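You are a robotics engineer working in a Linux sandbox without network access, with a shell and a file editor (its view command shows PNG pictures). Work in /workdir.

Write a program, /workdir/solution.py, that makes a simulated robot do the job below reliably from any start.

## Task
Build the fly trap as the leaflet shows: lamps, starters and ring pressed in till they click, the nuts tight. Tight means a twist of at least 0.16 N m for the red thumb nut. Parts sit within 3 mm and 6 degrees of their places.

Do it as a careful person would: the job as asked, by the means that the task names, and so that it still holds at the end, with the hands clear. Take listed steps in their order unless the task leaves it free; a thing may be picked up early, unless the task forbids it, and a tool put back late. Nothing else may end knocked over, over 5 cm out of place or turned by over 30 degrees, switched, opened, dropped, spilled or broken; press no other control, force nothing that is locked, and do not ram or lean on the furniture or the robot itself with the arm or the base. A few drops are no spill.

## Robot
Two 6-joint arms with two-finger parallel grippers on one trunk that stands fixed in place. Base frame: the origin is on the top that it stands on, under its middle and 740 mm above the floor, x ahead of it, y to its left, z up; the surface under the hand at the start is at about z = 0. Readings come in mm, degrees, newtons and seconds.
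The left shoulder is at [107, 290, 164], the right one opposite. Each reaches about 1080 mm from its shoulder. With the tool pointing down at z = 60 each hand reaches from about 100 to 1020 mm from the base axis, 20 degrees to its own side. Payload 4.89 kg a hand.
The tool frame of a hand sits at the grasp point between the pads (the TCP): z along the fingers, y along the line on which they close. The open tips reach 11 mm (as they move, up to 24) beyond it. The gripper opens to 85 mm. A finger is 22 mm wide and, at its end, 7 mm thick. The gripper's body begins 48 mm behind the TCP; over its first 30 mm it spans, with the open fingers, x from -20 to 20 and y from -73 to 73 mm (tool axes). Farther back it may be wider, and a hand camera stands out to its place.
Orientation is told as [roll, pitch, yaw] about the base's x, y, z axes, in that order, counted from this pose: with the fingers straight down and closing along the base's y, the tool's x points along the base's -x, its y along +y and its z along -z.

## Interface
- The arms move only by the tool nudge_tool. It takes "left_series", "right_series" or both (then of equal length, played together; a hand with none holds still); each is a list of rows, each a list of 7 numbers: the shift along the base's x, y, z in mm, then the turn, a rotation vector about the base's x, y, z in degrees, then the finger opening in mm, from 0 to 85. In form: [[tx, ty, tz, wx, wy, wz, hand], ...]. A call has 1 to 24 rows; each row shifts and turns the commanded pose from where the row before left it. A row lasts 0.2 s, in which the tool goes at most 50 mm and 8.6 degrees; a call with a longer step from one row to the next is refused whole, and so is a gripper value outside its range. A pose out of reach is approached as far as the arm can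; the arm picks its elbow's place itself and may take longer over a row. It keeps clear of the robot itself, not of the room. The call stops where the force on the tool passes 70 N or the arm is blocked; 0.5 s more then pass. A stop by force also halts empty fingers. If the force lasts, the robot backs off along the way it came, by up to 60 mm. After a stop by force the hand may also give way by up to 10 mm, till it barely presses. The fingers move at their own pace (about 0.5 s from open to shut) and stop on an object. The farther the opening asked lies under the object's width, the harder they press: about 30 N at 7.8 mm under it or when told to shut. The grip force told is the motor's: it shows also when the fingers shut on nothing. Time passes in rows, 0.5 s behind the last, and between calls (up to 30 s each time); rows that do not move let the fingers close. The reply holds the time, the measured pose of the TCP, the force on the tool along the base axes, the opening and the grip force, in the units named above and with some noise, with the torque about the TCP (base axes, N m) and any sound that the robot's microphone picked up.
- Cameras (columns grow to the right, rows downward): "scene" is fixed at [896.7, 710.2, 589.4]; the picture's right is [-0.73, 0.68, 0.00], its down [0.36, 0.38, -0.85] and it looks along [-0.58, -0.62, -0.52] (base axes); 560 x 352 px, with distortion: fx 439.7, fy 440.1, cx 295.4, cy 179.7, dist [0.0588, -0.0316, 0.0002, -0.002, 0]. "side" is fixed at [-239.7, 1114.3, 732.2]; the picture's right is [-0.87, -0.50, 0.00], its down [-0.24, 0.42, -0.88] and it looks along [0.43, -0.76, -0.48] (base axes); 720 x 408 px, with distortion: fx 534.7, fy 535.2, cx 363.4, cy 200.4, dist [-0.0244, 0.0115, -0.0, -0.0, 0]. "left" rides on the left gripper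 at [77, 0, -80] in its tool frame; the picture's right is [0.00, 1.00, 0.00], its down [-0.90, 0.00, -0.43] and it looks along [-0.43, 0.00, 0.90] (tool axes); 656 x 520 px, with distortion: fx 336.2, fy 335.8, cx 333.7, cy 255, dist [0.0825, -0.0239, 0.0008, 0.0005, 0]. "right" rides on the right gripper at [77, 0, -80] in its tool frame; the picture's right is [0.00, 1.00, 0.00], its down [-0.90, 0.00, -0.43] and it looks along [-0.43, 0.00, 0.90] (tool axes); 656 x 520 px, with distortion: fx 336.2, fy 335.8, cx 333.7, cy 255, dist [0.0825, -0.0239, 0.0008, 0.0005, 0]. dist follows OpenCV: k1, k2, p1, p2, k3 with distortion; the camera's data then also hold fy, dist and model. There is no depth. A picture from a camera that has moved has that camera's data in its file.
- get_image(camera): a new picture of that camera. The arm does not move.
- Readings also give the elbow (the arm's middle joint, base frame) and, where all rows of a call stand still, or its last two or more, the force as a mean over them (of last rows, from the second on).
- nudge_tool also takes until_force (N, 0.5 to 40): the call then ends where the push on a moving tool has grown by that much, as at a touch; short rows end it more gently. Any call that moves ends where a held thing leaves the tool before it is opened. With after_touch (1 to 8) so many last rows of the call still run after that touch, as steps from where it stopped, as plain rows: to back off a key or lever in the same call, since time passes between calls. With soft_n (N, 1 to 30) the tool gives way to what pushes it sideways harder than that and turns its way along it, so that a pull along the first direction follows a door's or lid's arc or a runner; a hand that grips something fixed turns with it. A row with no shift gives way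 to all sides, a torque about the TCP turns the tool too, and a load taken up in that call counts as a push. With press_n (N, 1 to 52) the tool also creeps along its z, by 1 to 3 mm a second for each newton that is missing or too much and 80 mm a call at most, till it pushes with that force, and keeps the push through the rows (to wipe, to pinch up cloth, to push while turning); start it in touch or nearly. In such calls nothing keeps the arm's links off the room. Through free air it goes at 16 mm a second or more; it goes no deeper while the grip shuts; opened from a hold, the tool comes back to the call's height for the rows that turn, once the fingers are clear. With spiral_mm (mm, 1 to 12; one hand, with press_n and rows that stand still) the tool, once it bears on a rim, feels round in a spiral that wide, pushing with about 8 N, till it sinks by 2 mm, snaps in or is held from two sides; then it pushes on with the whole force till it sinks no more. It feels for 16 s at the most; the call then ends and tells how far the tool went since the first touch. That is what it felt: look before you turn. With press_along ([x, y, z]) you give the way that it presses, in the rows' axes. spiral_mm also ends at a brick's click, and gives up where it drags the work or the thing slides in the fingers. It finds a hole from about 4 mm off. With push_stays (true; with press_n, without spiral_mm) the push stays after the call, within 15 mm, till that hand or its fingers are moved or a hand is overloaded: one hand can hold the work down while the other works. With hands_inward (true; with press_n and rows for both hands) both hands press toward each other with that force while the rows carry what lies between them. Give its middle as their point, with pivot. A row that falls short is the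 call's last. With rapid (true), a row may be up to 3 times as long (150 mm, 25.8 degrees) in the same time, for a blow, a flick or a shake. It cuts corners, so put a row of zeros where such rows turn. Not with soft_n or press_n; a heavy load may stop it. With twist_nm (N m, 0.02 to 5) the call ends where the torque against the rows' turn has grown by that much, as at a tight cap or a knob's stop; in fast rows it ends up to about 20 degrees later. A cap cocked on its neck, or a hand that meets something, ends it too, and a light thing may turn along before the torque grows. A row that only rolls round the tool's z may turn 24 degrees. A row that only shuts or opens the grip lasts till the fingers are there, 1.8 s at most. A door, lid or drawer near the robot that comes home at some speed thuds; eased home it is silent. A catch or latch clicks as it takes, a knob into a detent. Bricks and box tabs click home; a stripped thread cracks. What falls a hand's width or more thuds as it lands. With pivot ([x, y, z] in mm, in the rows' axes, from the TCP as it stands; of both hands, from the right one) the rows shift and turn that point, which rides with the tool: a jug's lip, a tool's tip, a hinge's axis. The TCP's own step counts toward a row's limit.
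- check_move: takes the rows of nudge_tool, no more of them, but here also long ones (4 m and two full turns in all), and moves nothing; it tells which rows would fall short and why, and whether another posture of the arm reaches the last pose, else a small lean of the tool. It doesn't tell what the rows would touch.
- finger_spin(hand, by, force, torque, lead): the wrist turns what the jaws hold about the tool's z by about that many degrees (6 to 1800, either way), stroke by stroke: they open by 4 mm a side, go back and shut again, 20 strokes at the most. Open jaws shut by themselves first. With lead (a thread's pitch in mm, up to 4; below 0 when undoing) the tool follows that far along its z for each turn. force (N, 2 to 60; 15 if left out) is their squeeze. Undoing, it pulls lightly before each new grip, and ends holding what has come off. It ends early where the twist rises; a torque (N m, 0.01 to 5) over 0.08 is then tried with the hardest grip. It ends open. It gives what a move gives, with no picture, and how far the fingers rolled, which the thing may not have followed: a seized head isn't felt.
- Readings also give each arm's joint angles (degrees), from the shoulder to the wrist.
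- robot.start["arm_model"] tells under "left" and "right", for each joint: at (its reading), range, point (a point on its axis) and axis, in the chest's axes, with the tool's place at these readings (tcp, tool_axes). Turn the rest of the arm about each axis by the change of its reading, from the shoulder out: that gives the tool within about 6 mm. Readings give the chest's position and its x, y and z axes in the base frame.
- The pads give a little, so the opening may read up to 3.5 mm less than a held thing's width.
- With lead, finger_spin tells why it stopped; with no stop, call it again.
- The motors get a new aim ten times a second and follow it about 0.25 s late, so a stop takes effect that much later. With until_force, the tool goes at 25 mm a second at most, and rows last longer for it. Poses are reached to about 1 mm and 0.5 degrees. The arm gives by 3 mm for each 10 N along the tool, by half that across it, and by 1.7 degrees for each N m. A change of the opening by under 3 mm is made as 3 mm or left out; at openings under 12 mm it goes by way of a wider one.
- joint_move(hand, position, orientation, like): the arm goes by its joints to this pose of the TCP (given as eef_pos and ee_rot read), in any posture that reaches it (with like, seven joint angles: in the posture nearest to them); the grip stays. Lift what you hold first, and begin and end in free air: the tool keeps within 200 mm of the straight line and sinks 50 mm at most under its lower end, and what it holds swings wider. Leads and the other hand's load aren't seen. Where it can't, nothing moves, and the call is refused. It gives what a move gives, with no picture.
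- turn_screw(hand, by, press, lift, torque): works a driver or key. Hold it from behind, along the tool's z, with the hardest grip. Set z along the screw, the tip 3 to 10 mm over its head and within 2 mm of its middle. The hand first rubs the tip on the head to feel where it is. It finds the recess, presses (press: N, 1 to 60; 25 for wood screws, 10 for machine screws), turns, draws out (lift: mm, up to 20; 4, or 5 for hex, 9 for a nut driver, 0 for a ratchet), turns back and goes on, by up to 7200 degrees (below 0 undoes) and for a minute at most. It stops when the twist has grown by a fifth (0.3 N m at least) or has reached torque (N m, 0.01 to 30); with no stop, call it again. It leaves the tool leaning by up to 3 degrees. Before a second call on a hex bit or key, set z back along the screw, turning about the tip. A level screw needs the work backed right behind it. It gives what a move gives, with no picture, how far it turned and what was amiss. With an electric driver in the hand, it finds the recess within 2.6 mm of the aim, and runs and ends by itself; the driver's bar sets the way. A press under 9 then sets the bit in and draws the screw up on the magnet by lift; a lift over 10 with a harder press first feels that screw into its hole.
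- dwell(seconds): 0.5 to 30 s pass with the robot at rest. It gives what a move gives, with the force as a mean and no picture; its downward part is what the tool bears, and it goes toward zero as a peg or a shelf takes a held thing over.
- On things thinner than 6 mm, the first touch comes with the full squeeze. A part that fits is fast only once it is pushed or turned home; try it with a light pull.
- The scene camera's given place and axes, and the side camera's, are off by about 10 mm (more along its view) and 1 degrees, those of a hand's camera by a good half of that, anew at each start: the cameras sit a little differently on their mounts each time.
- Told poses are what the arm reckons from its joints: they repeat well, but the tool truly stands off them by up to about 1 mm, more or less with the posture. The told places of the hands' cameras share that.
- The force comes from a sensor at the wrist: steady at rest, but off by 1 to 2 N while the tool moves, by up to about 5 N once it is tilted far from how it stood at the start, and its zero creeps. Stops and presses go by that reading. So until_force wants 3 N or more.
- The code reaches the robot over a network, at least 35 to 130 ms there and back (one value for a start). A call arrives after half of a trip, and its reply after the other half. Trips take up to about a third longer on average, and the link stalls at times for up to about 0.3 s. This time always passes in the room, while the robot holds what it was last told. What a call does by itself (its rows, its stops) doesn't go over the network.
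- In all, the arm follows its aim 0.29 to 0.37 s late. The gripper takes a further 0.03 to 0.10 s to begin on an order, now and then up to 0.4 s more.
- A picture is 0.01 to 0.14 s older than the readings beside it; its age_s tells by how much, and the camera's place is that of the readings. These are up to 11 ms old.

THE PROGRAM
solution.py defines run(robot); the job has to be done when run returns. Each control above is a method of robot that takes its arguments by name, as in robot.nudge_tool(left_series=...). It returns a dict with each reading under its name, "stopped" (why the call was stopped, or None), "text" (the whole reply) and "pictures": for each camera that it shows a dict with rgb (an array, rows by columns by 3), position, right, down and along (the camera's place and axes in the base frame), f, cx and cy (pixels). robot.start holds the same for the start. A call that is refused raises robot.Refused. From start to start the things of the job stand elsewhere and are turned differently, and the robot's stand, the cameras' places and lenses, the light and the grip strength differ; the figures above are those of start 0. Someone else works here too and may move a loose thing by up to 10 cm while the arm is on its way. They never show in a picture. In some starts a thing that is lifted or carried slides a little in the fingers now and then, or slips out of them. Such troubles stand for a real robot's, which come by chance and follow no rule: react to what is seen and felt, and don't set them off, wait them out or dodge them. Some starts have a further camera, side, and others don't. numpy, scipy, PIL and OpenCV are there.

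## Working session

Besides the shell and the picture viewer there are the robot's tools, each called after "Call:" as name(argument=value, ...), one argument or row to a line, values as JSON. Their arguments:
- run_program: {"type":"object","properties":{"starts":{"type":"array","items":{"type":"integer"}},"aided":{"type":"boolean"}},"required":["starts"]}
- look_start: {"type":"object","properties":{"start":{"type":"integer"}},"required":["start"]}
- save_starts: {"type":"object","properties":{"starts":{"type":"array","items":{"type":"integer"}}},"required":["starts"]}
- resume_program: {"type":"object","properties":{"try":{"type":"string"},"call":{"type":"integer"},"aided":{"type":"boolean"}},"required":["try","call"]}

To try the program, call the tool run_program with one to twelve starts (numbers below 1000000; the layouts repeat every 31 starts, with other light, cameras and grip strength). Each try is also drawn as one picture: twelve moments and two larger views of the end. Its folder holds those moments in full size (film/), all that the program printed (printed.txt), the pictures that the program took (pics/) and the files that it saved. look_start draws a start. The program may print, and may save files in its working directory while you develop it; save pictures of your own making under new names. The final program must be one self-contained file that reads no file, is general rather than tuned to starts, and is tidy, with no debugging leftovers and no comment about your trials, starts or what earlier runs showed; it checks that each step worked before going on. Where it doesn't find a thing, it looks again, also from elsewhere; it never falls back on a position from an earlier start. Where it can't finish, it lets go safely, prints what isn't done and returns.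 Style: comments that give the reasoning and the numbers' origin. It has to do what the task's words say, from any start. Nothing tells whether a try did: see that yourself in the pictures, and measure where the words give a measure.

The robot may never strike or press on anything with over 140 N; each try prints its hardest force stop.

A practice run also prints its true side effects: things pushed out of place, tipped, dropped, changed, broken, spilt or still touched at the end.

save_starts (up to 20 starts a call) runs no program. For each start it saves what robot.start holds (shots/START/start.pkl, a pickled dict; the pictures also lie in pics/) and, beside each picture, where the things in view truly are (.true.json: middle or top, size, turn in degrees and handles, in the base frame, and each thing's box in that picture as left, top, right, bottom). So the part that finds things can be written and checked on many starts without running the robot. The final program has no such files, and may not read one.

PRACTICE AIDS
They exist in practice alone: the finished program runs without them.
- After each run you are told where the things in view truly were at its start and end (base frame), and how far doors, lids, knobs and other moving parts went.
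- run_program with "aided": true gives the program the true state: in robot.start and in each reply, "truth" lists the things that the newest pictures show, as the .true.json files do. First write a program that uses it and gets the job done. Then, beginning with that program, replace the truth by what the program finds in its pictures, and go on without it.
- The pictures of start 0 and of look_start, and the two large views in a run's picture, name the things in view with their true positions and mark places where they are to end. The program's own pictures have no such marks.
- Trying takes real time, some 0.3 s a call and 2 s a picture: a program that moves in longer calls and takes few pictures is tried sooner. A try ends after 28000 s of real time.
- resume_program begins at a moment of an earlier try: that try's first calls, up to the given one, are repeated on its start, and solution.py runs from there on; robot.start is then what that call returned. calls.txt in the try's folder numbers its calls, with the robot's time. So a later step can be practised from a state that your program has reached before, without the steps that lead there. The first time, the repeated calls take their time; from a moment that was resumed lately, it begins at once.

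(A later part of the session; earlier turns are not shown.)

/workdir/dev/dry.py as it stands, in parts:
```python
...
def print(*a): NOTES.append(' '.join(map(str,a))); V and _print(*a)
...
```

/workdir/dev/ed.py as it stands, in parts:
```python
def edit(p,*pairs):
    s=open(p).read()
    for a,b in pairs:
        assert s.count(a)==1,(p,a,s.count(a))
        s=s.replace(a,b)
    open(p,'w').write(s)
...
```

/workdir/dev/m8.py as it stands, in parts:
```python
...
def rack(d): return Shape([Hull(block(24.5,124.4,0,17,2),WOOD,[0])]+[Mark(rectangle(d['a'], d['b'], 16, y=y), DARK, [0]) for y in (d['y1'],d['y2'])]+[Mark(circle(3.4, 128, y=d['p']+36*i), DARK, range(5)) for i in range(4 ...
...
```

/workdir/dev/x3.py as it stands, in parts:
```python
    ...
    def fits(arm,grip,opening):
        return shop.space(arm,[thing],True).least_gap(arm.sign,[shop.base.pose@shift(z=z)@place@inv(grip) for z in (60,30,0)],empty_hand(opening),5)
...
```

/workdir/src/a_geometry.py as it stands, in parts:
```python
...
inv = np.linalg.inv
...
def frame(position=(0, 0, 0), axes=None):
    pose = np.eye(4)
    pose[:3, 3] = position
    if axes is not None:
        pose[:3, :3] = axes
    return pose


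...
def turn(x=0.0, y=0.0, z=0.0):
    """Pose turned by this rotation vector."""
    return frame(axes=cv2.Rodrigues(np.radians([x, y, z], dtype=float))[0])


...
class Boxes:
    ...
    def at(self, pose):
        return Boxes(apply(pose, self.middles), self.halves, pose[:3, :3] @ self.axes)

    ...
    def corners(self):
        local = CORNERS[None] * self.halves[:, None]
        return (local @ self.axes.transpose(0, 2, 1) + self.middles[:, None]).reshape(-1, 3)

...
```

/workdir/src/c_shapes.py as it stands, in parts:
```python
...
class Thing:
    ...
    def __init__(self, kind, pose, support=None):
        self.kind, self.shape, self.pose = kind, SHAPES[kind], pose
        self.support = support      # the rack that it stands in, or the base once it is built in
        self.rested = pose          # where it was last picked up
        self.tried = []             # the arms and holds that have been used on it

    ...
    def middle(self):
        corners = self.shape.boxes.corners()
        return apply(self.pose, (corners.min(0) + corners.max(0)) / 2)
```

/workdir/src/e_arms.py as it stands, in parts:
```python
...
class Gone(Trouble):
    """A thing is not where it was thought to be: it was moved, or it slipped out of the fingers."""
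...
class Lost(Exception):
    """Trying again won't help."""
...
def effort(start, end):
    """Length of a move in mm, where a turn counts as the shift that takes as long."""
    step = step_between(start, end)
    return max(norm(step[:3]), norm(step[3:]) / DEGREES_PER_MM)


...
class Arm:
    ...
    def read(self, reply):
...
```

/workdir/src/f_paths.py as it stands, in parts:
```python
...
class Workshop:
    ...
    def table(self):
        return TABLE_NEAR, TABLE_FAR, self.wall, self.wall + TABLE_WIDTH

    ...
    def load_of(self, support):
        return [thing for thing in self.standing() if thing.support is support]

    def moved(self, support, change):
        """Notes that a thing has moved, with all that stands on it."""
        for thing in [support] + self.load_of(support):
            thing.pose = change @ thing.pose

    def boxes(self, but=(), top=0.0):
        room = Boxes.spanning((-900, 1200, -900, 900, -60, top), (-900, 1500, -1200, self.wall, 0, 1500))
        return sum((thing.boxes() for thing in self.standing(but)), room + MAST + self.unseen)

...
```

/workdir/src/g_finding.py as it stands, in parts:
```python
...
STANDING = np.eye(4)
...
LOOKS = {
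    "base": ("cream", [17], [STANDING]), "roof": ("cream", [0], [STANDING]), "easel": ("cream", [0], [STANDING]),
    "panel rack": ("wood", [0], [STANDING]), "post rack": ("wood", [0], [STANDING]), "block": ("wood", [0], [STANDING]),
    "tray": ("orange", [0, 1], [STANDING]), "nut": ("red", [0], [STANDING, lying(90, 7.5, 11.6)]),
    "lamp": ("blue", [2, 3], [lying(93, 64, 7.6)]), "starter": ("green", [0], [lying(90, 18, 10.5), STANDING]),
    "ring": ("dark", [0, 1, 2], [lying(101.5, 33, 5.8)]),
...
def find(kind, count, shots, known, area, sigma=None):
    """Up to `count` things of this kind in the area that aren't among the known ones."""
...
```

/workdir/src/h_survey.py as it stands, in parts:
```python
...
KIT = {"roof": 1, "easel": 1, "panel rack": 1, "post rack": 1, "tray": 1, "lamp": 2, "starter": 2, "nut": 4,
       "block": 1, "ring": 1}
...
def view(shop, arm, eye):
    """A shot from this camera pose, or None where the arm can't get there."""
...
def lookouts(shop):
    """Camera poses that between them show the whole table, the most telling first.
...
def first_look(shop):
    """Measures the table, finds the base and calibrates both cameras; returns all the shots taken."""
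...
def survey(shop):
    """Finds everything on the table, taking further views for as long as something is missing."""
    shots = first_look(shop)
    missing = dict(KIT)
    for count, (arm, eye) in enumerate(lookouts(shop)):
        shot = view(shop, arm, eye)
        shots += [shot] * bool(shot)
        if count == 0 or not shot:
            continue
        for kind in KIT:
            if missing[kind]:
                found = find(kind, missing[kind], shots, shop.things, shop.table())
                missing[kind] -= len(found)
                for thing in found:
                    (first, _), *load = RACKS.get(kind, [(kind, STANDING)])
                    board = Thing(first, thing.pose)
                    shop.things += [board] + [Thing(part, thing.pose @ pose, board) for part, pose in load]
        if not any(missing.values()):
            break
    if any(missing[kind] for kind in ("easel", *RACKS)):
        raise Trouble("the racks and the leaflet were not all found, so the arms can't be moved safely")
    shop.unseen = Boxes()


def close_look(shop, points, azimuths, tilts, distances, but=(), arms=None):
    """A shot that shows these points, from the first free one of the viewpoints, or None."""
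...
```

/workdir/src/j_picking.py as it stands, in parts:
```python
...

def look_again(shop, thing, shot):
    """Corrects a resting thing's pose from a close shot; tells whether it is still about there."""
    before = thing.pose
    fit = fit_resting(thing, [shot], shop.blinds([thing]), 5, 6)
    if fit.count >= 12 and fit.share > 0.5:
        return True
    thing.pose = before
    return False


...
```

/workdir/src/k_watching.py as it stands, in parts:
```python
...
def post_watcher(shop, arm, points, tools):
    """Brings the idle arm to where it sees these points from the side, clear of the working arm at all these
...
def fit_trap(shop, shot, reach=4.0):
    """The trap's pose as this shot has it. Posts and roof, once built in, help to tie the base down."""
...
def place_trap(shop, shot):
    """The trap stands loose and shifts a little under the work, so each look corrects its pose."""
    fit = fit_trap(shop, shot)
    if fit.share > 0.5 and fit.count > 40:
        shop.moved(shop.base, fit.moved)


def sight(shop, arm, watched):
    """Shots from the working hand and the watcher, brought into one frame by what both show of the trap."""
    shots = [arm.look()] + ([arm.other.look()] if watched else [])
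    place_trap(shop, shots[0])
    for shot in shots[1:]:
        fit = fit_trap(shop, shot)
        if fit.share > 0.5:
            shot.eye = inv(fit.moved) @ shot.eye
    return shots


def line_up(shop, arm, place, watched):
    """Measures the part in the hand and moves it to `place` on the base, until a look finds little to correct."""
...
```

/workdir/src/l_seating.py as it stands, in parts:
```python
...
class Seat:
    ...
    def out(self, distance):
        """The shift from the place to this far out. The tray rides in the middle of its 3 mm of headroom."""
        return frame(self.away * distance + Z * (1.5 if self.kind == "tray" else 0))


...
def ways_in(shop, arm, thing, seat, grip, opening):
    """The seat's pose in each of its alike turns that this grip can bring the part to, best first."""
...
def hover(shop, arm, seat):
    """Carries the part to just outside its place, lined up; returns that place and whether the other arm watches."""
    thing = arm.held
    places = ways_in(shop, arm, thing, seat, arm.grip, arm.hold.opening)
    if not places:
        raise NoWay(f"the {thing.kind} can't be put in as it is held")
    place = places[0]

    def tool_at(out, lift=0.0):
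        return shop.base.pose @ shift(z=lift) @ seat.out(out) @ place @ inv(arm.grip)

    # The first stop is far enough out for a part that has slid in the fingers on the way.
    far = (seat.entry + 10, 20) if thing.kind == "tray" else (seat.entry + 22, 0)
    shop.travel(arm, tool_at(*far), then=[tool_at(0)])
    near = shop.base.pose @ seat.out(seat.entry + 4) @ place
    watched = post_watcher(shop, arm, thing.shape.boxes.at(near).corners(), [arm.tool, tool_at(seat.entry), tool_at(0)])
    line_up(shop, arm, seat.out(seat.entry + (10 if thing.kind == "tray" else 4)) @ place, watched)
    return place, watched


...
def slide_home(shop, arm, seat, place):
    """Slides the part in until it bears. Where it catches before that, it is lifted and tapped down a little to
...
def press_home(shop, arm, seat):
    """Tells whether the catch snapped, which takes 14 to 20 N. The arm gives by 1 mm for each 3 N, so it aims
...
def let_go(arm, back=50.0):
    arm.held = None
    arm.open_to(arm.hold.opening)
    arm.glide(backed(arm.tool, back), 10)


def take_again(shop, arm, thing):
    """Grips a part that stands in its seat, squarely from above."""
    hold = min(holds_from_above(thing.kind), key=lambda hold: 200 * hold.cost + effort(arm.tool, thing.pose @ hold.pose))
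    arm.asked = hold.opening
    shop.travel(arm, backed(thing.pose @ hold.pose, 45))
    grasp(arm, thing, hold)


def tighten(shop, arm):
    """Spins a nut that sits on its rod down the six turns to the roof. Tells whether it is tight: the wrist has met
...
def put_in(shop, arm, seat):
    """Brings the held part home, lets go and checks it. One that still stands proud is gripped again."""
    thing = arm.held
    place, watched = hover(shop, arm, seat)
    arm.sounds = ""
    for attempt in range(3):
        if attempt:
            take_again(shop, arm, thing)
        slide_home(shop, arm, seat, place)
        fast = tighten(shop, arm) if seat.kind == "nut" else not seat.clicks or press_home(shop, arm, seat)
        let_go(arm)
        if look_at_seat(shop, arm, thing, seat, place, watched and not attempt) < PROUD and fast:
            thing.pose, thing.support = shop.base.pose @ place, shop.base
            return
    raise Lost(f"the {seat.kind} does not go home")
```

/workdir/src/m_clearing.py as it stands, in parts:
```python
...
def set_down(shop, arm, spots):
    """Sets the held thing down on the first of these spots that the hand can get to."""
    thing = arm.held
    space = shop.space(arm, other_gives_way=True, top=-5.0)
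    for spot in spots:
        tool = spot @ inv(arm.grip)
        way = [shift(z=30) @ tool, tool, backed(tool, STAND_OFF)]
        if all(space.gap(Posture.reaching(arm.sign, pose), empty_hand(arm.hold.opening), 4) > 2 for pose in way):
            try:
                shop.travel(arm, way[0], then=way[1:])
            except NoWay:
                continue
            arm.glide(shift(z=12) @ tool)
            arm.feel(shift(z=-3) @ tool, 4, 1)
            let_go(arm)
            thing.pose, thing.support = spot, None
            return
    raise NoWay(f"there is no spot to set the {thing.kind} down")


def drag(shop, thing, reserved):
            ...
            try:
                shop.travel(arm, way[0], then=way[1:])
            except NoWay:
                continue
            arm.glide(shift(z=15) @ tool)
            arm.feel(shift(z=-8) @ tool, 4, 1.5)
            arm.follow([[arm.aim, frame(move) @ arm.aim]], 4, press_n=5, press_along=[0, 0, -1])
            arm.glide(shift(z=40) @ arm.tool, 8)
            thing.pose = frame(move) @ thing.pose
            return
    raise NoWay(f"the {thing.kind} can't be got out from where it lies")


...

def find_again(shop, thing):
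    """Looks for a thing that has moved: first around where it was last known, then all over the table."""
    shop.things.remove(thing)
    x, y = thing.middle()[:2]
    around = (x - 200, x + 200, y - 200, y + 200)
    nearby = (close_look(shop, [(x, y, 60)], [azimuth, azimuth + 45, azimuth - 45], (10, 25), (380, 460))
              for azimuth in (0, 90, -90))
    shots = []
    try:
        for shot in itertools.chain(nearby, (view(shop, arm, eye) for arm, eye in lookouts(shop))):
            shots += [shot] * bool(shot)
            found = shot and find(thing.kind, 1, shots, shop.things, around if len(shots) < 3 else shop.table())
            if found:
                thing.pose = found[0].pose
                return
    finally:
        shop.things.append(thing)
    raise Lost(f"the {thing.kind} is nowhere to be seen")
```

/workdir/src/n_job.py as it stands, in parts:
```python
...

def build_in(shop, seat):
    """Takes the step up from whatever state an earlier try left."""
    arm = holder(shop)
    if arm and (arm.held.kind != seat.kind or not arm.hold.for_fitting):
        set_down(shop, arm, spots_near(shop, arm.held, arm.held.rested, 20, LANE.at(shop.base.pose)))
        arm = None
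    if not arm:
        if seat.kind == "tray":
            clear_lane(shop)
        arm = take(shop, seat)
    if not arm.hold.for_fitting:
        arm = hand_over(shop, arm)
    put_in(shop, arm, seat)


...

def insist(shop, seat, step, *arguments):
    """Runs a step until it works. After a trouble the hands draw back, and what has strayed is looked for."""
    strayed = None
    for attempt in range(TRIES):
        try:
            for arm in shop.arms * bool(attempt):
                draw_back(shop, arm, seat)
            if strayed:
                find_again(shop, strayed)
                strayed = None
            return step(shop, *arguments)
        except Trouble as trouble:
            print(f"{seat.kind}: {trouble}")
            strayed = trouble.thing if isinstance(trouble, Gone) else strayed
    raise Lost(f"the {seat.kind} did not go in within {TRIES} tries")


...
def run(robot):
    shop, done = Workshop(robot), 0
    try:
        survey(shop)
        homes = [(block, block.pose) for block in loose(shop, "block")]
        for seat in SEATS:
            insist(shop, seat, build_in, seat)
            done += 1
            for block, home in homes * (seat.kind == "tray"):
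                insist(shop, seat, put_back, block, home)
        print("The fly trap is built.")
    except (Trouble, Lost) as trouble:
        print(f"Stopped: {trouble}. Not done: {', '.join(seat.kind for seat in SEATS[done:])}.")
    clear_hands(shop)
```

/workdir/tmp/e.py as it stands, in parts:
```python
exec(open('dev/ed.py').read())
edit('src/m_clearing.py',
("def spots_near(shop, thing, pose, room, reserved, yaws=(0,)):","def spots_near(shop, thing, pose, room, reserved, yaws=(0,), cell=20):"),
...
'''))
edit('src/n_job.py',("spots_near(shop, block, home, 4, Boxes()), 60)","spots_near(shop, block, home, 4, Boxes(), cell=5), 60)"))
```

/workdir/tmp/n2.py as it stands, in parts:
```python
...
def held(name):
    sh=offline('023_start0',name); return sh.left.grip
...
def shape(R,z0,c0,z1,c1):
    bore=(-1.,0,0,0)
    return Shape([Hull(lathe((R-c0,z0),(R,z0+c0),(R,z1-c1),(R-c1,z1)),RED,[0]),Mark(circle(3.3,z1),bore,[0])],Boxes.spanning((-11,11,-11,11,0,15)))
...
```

```bash
cd /workdir && cat > tmp/e1.py <<'EOF'
exec(open('dev/ed.py').read())
s=open('src/m_clearing.py').read()
s=s[:s.index('def find_again')]+'''def relocate(shop, thing, shots, area):
    """Finds a thing anew in these shots, and moves its load along; tells whether it turned up somewhere else."""
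    known = [other for other in shop.things if thing not in (other, other.support)]
    for found in find(thing.kind, 1, shots, known, area) if thing.kind in LOOKS else ():
        alike = [found.pose] + [found.pose @ turn(z=180)] * thing.kind.endswith("board")
        pose = min(alike, key=lambda pose: effort(pose, thing.pose))
        if effort(pose, thing.pose) > 4:
            shop.moved(thing, pose @ inv(thing.pose))
            thing.support = None
            return True
    return False


def find_again(shop, thing):
    """Looks for a thing that has moved: first around where it was last known, then all over the table.
    It may have dropped back to where it was picked up, or have gone along with its rack."""
    x, y = thing.middle()[:2]
    nearby = (close_look(shop, [(x, y, 60)], [azimuth, azimuth + 45, azimuth - 45], (10, 25), (380, 460),
                         [thing, thing.support, *shop.load_of(thing.support or thing)]) for azimuth in (0, 90, -90))
    shots, thing.pose = [], thing.rested
    for shot in filter(None, itertools.chain(nearby, (view(shop, arm, eye) for arm, eye in lookouts(shop)))):
        shots.append(shot)
        area = (x - 200, x + 200, y - 200, y + 200) if len(shots) < 3 else shop.table()
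        if look_again(shop, thing, shot, 0.7) or any(relocate(shop, sought, shots, area)
                                                     for sought in (thing, thing.support) if sought):
            return
    raise Lost(f"the {thing.kind} is nowhere to be seen")
'''
open('src/m_clearing.py','w').write(s)
edit('src/m_clearing.py',
 ("            thing.pose, thing.support = spot, None\n","            thing.pose, thing.rested, thing.support = spot, spot, None\n"),
 ("            thing.pose = frame(move) @ thing.pose\n            return","            shop.moved(thing, frame(move))\n            return"))
edit('src/f_paths.py',("            thing.pose = change @ thing.pose","            thing.pose = thing.rested = change @ thing.pose"))
edit('src/j_picking.py',
 ("def look_again(shop, thing, shot):","def look_again(shop, thing, shot, least_share=0.5):"),
 ("fit.count >= 12 and fit.share > 0.5:","fit.count >= 12 and fit.share > least_share:"))
edit('src/g_finding.py',
 ('''    "panel rack": ("wood", [0], [STANDING]), "post rack": ("wood", [0], [STANDING]), "block": ("wood", [0], [STANDING]),
''','''    **{kind: ("wood", [0], [STANDING]) for kind in ("panel rack", "post rack", "panel board", "post board", "block")},
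'''))
edit('src/c_shapes.py',("self.rested = pose          # where it was last picked up","self.rested = pose          # where it last stood or lay"))
edit('src/k_watching.py',
 ('''    if fit.share > 0.5 and fit.count > 40:
        shop.moved(shop.base, fit.moved)
''','''    if fit.share > 0.5 and fit.count > 40:
        shop.moved(shop.base, fit.moved)
    return fit
'''),
 ('''    place_trap(shop, shots[0])
    for shot in shots[1:]:
        fit = fit_trap(shop, shot)
        if fit.share > 0.5:
            shot.eye = inv(fit.moved) @ shot.eye
    return shots
''','''    fits = [place_trap(shop, shots[0])]
    for shot in shots[1:]:
        fits.append(fit_trap(shop, shot))
        if fits[-1].share > 0.5:
            shot.eye = inv(fits[-1].moved) @ shot.eye
    if max((fit.share for fit in fits if fit.count > 100), default=1.0) < 0.35:
        raise Gone(shop.base, "is not where it was")
    return shots
'''))
edit('src/l_seating.py',
 ('''"""Carries the part to just outside its place, lined up; returns that place and whether the other arm watches."""''',
  '''"""Carries the part to outside its place; returns that place and whether the other arm watches."""'''),
 ('''    watched = post_watcher(shop, arm, thing.shape.boxes.at(near).corners(), [arm.tool, tool_at(seat.entry), tool_at(0)])
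    line_up(shop, arm, seat.out(seat.entry + (10 if thing.kind == "tray" else 4)) @ place, watched)
    return place, watched
''','''    tools = [arm.tool, tool_at(seat.entry), tool_at(0)]
    return place, post_watcher(shop, arm, thing.shape.boxes.at(near).corners(), tools)
'''),
 ('''        if attempt:
            take_again(shop, arm, thing)
        slide_home(shop, arm, seat, place)
        fast = tighten(shop, arm) if seat.kind == "nut" else not seat.clicks or press_home(shop, arm, seat)
        let_go(arm)
''','''        try:
            if attempt:
                take_again(shop, arm, thing)
            else:
                line_up(shop, arm, seat.out(seat.entry + (10 if thing.kind == "tray" else 4)) @ place, watched)
            slide_home(shop, arm, seat, place)
            fast = tighten(shop, arm) if seat.kind == "nut" else not seat.clicks or press_home(shop, arm, seat)
        except Gone as gone:
            if gone.thing is not thing:
                raise
            fast = False    # it slipped, and may well have dropped into its place
        let_go(arm)
'''))
edit('src/n_job.py',
 ('''    if arm and (arm.held.kind != seat.kind or not arm.hold.for_fitting):
        set_down''','''    if arm and not can_go_in(shop, arm, seat):
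        set_down'''),
 ('''def build_in(shop, seat):''','''def can_go_in(shop, arm, seat):
    """Whether to go on with the part as it is held. One from a rack wouldn't stand on the table anyway."""
    return arm.held.kind == seat.kind and arm.hold.for_fitting and bool(
        arm.held.support or ways_in(shop, arm, arm.held, seat, arm.grip, arm.hold.opening))


def build_in(shop, seat):'''),
 ('''def insist(shop, seat, step, *arguments):''','''def insist(shop, seat, step, *arguments):'''),
 ('''        survey(shop)
''','''        try:
            survey(shop)
        except Trouble as trouble:    # something may have been moved meanwhile
            print(f"survey: {trouble}")
            survey(shop)
'''))
edit('src/h_survey.py',('''    shots = first_look(shop)
    missing = dict(KIT)
''','''    shop.things = []
    shots = first_look(shop)
    missing = dict(KIT)
'''))
EOF
python tmp/e1.py && python dev/build.py dev/args.py dev/main.py && cat dev/dry.py | head -80 && (timeout 500 python dev/rand.py 4 6 2>&1 | tail -12)
```

```text
built 2430 lines
"""Planner-only dry run: python dev/dry.py RUN STATE [first seat] ; vision is stubbed, the robot is kinematic."""
exec(open('/workdir/dev/dv.py').read())
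import time,traceback,types
_print=print; V=False; NOTES=[]
def print(*a): NOTES.append(' '.join(map(str,a))); V and _print(*a)
class Fit:
    def __init__(s,jobs,sigma,sweep=None,start=None): s.values=np.zeros(len(sigma)); s.share=0.95; s.count=100
def _look(self):
    s=types.SimpleNamespace(eye=self.tool@MOUNT,tool=self.tool,opening=self.opening)
    s.robot=(self.posture.boxes()[:5]+self.other.posture.boxes()+(finger_boxes(self.opening)+hand_boxes(self.opening)[:-1]).at(self.tool)+empty_hand(self.other.opening).at(self.other.tool))
    s.project=lambda p:p[:,:2]; s.colours=lambda p:np.ones((1,p.shape[1],3))*np.where(np.arange(p.shape[1])%10==0,2,1)[None,:,None]**np.array([LABEL(),0,0])
    return s
Arm.look=_look
RNG=np.random.default_rng(0)
def LABEL(): return int(RNG.integers(2))
_grasp=grasp
def grasp(arm,thing,hold):
    setattr(arm.robot,arm.name+'_width',hold.width); _grasp(arm,thing,hold)
_drag=drag
def drag(shop,thing,r):
    shop.left.robot.left_width=shop.left.robot.right_width=0; _drag(shop,thing,r); print('dragged',thing.kind,thing.middle())
def advance(shop,arm,seat,to,force,pace):
    out=still_out(shop,arm,seat); stop=0 if force>20 else seat.bears
    if force>20: arm.sounds+='snap'
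    if out>max(to,stop)+0.01: arm.follow([[arm.aim,frame(shop.base.pose[:3,:3]@seat.away*(max(to,stop)-out))@arm.aim]],8)
    return to<stop
def find_again(shop,thing): pass
Fake.finger_spin=lambda s,**k: dict(s.start,**{'stopped':'twist','fingers rolled':0})
_set=set_down
def set_down(shop,arm,spots):
    t=arm.held; _set(shop,arm,spots); print('moved',t.kind,'from',t.rested[:2,3].round(),'to',t.pose[:2,3].round())
_nudge=Arm.nudge; WORST=[]
def _n2(self,steps,**o):
    r=_nudge(self,steps,**o)
    if Posture.reaching(self.sign,self.tool) is None: print('UNREACHABLE',self.name,self.tool[:3,3],[f.name for f in traceback.extract_stack()[-6:-1]])
    return r
Arm.nudge=_n2
def dry(shop,first=0,last=99):
    NOTES.clear(); t0=time.time(); k=first
    for a in shop.arms: setattr(a.robot,a.name+'_width',a.hold.width if a.held else 0)
    try:
        homes=[(b,b.pose) for b in loose(shop,'block')]
        for k,seat in list(enumerate(SEATS))[first:last]:
            t=time.time(); insist(shop,seat,build_in,seat)
            for b,h in homes*(k==0): insist(shop,seat,put_back,b,h)
            if time.time()-t>15: print(f'slow {k} {seat.kind} {time.time()-t:.0f}s')
            V and _print(k,seat.kind,round(time.time()-t,1))
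        clear_hands(shop); ok=True
    except (Trouble,Lost) as t: print('STOP',k,t); ok=False
    return ok,round(time.time()-t0),shop.left.robot.rows//5,list(NOTES)
if __name__=='__main__':
    V=True
    _print(dry(offline(sys.argv[1],sys.argv[2]),*map(int,sys.argv[3:])))
4 (True, 23, 663) [] 4
5 (True, 32, 599) [] 2
```

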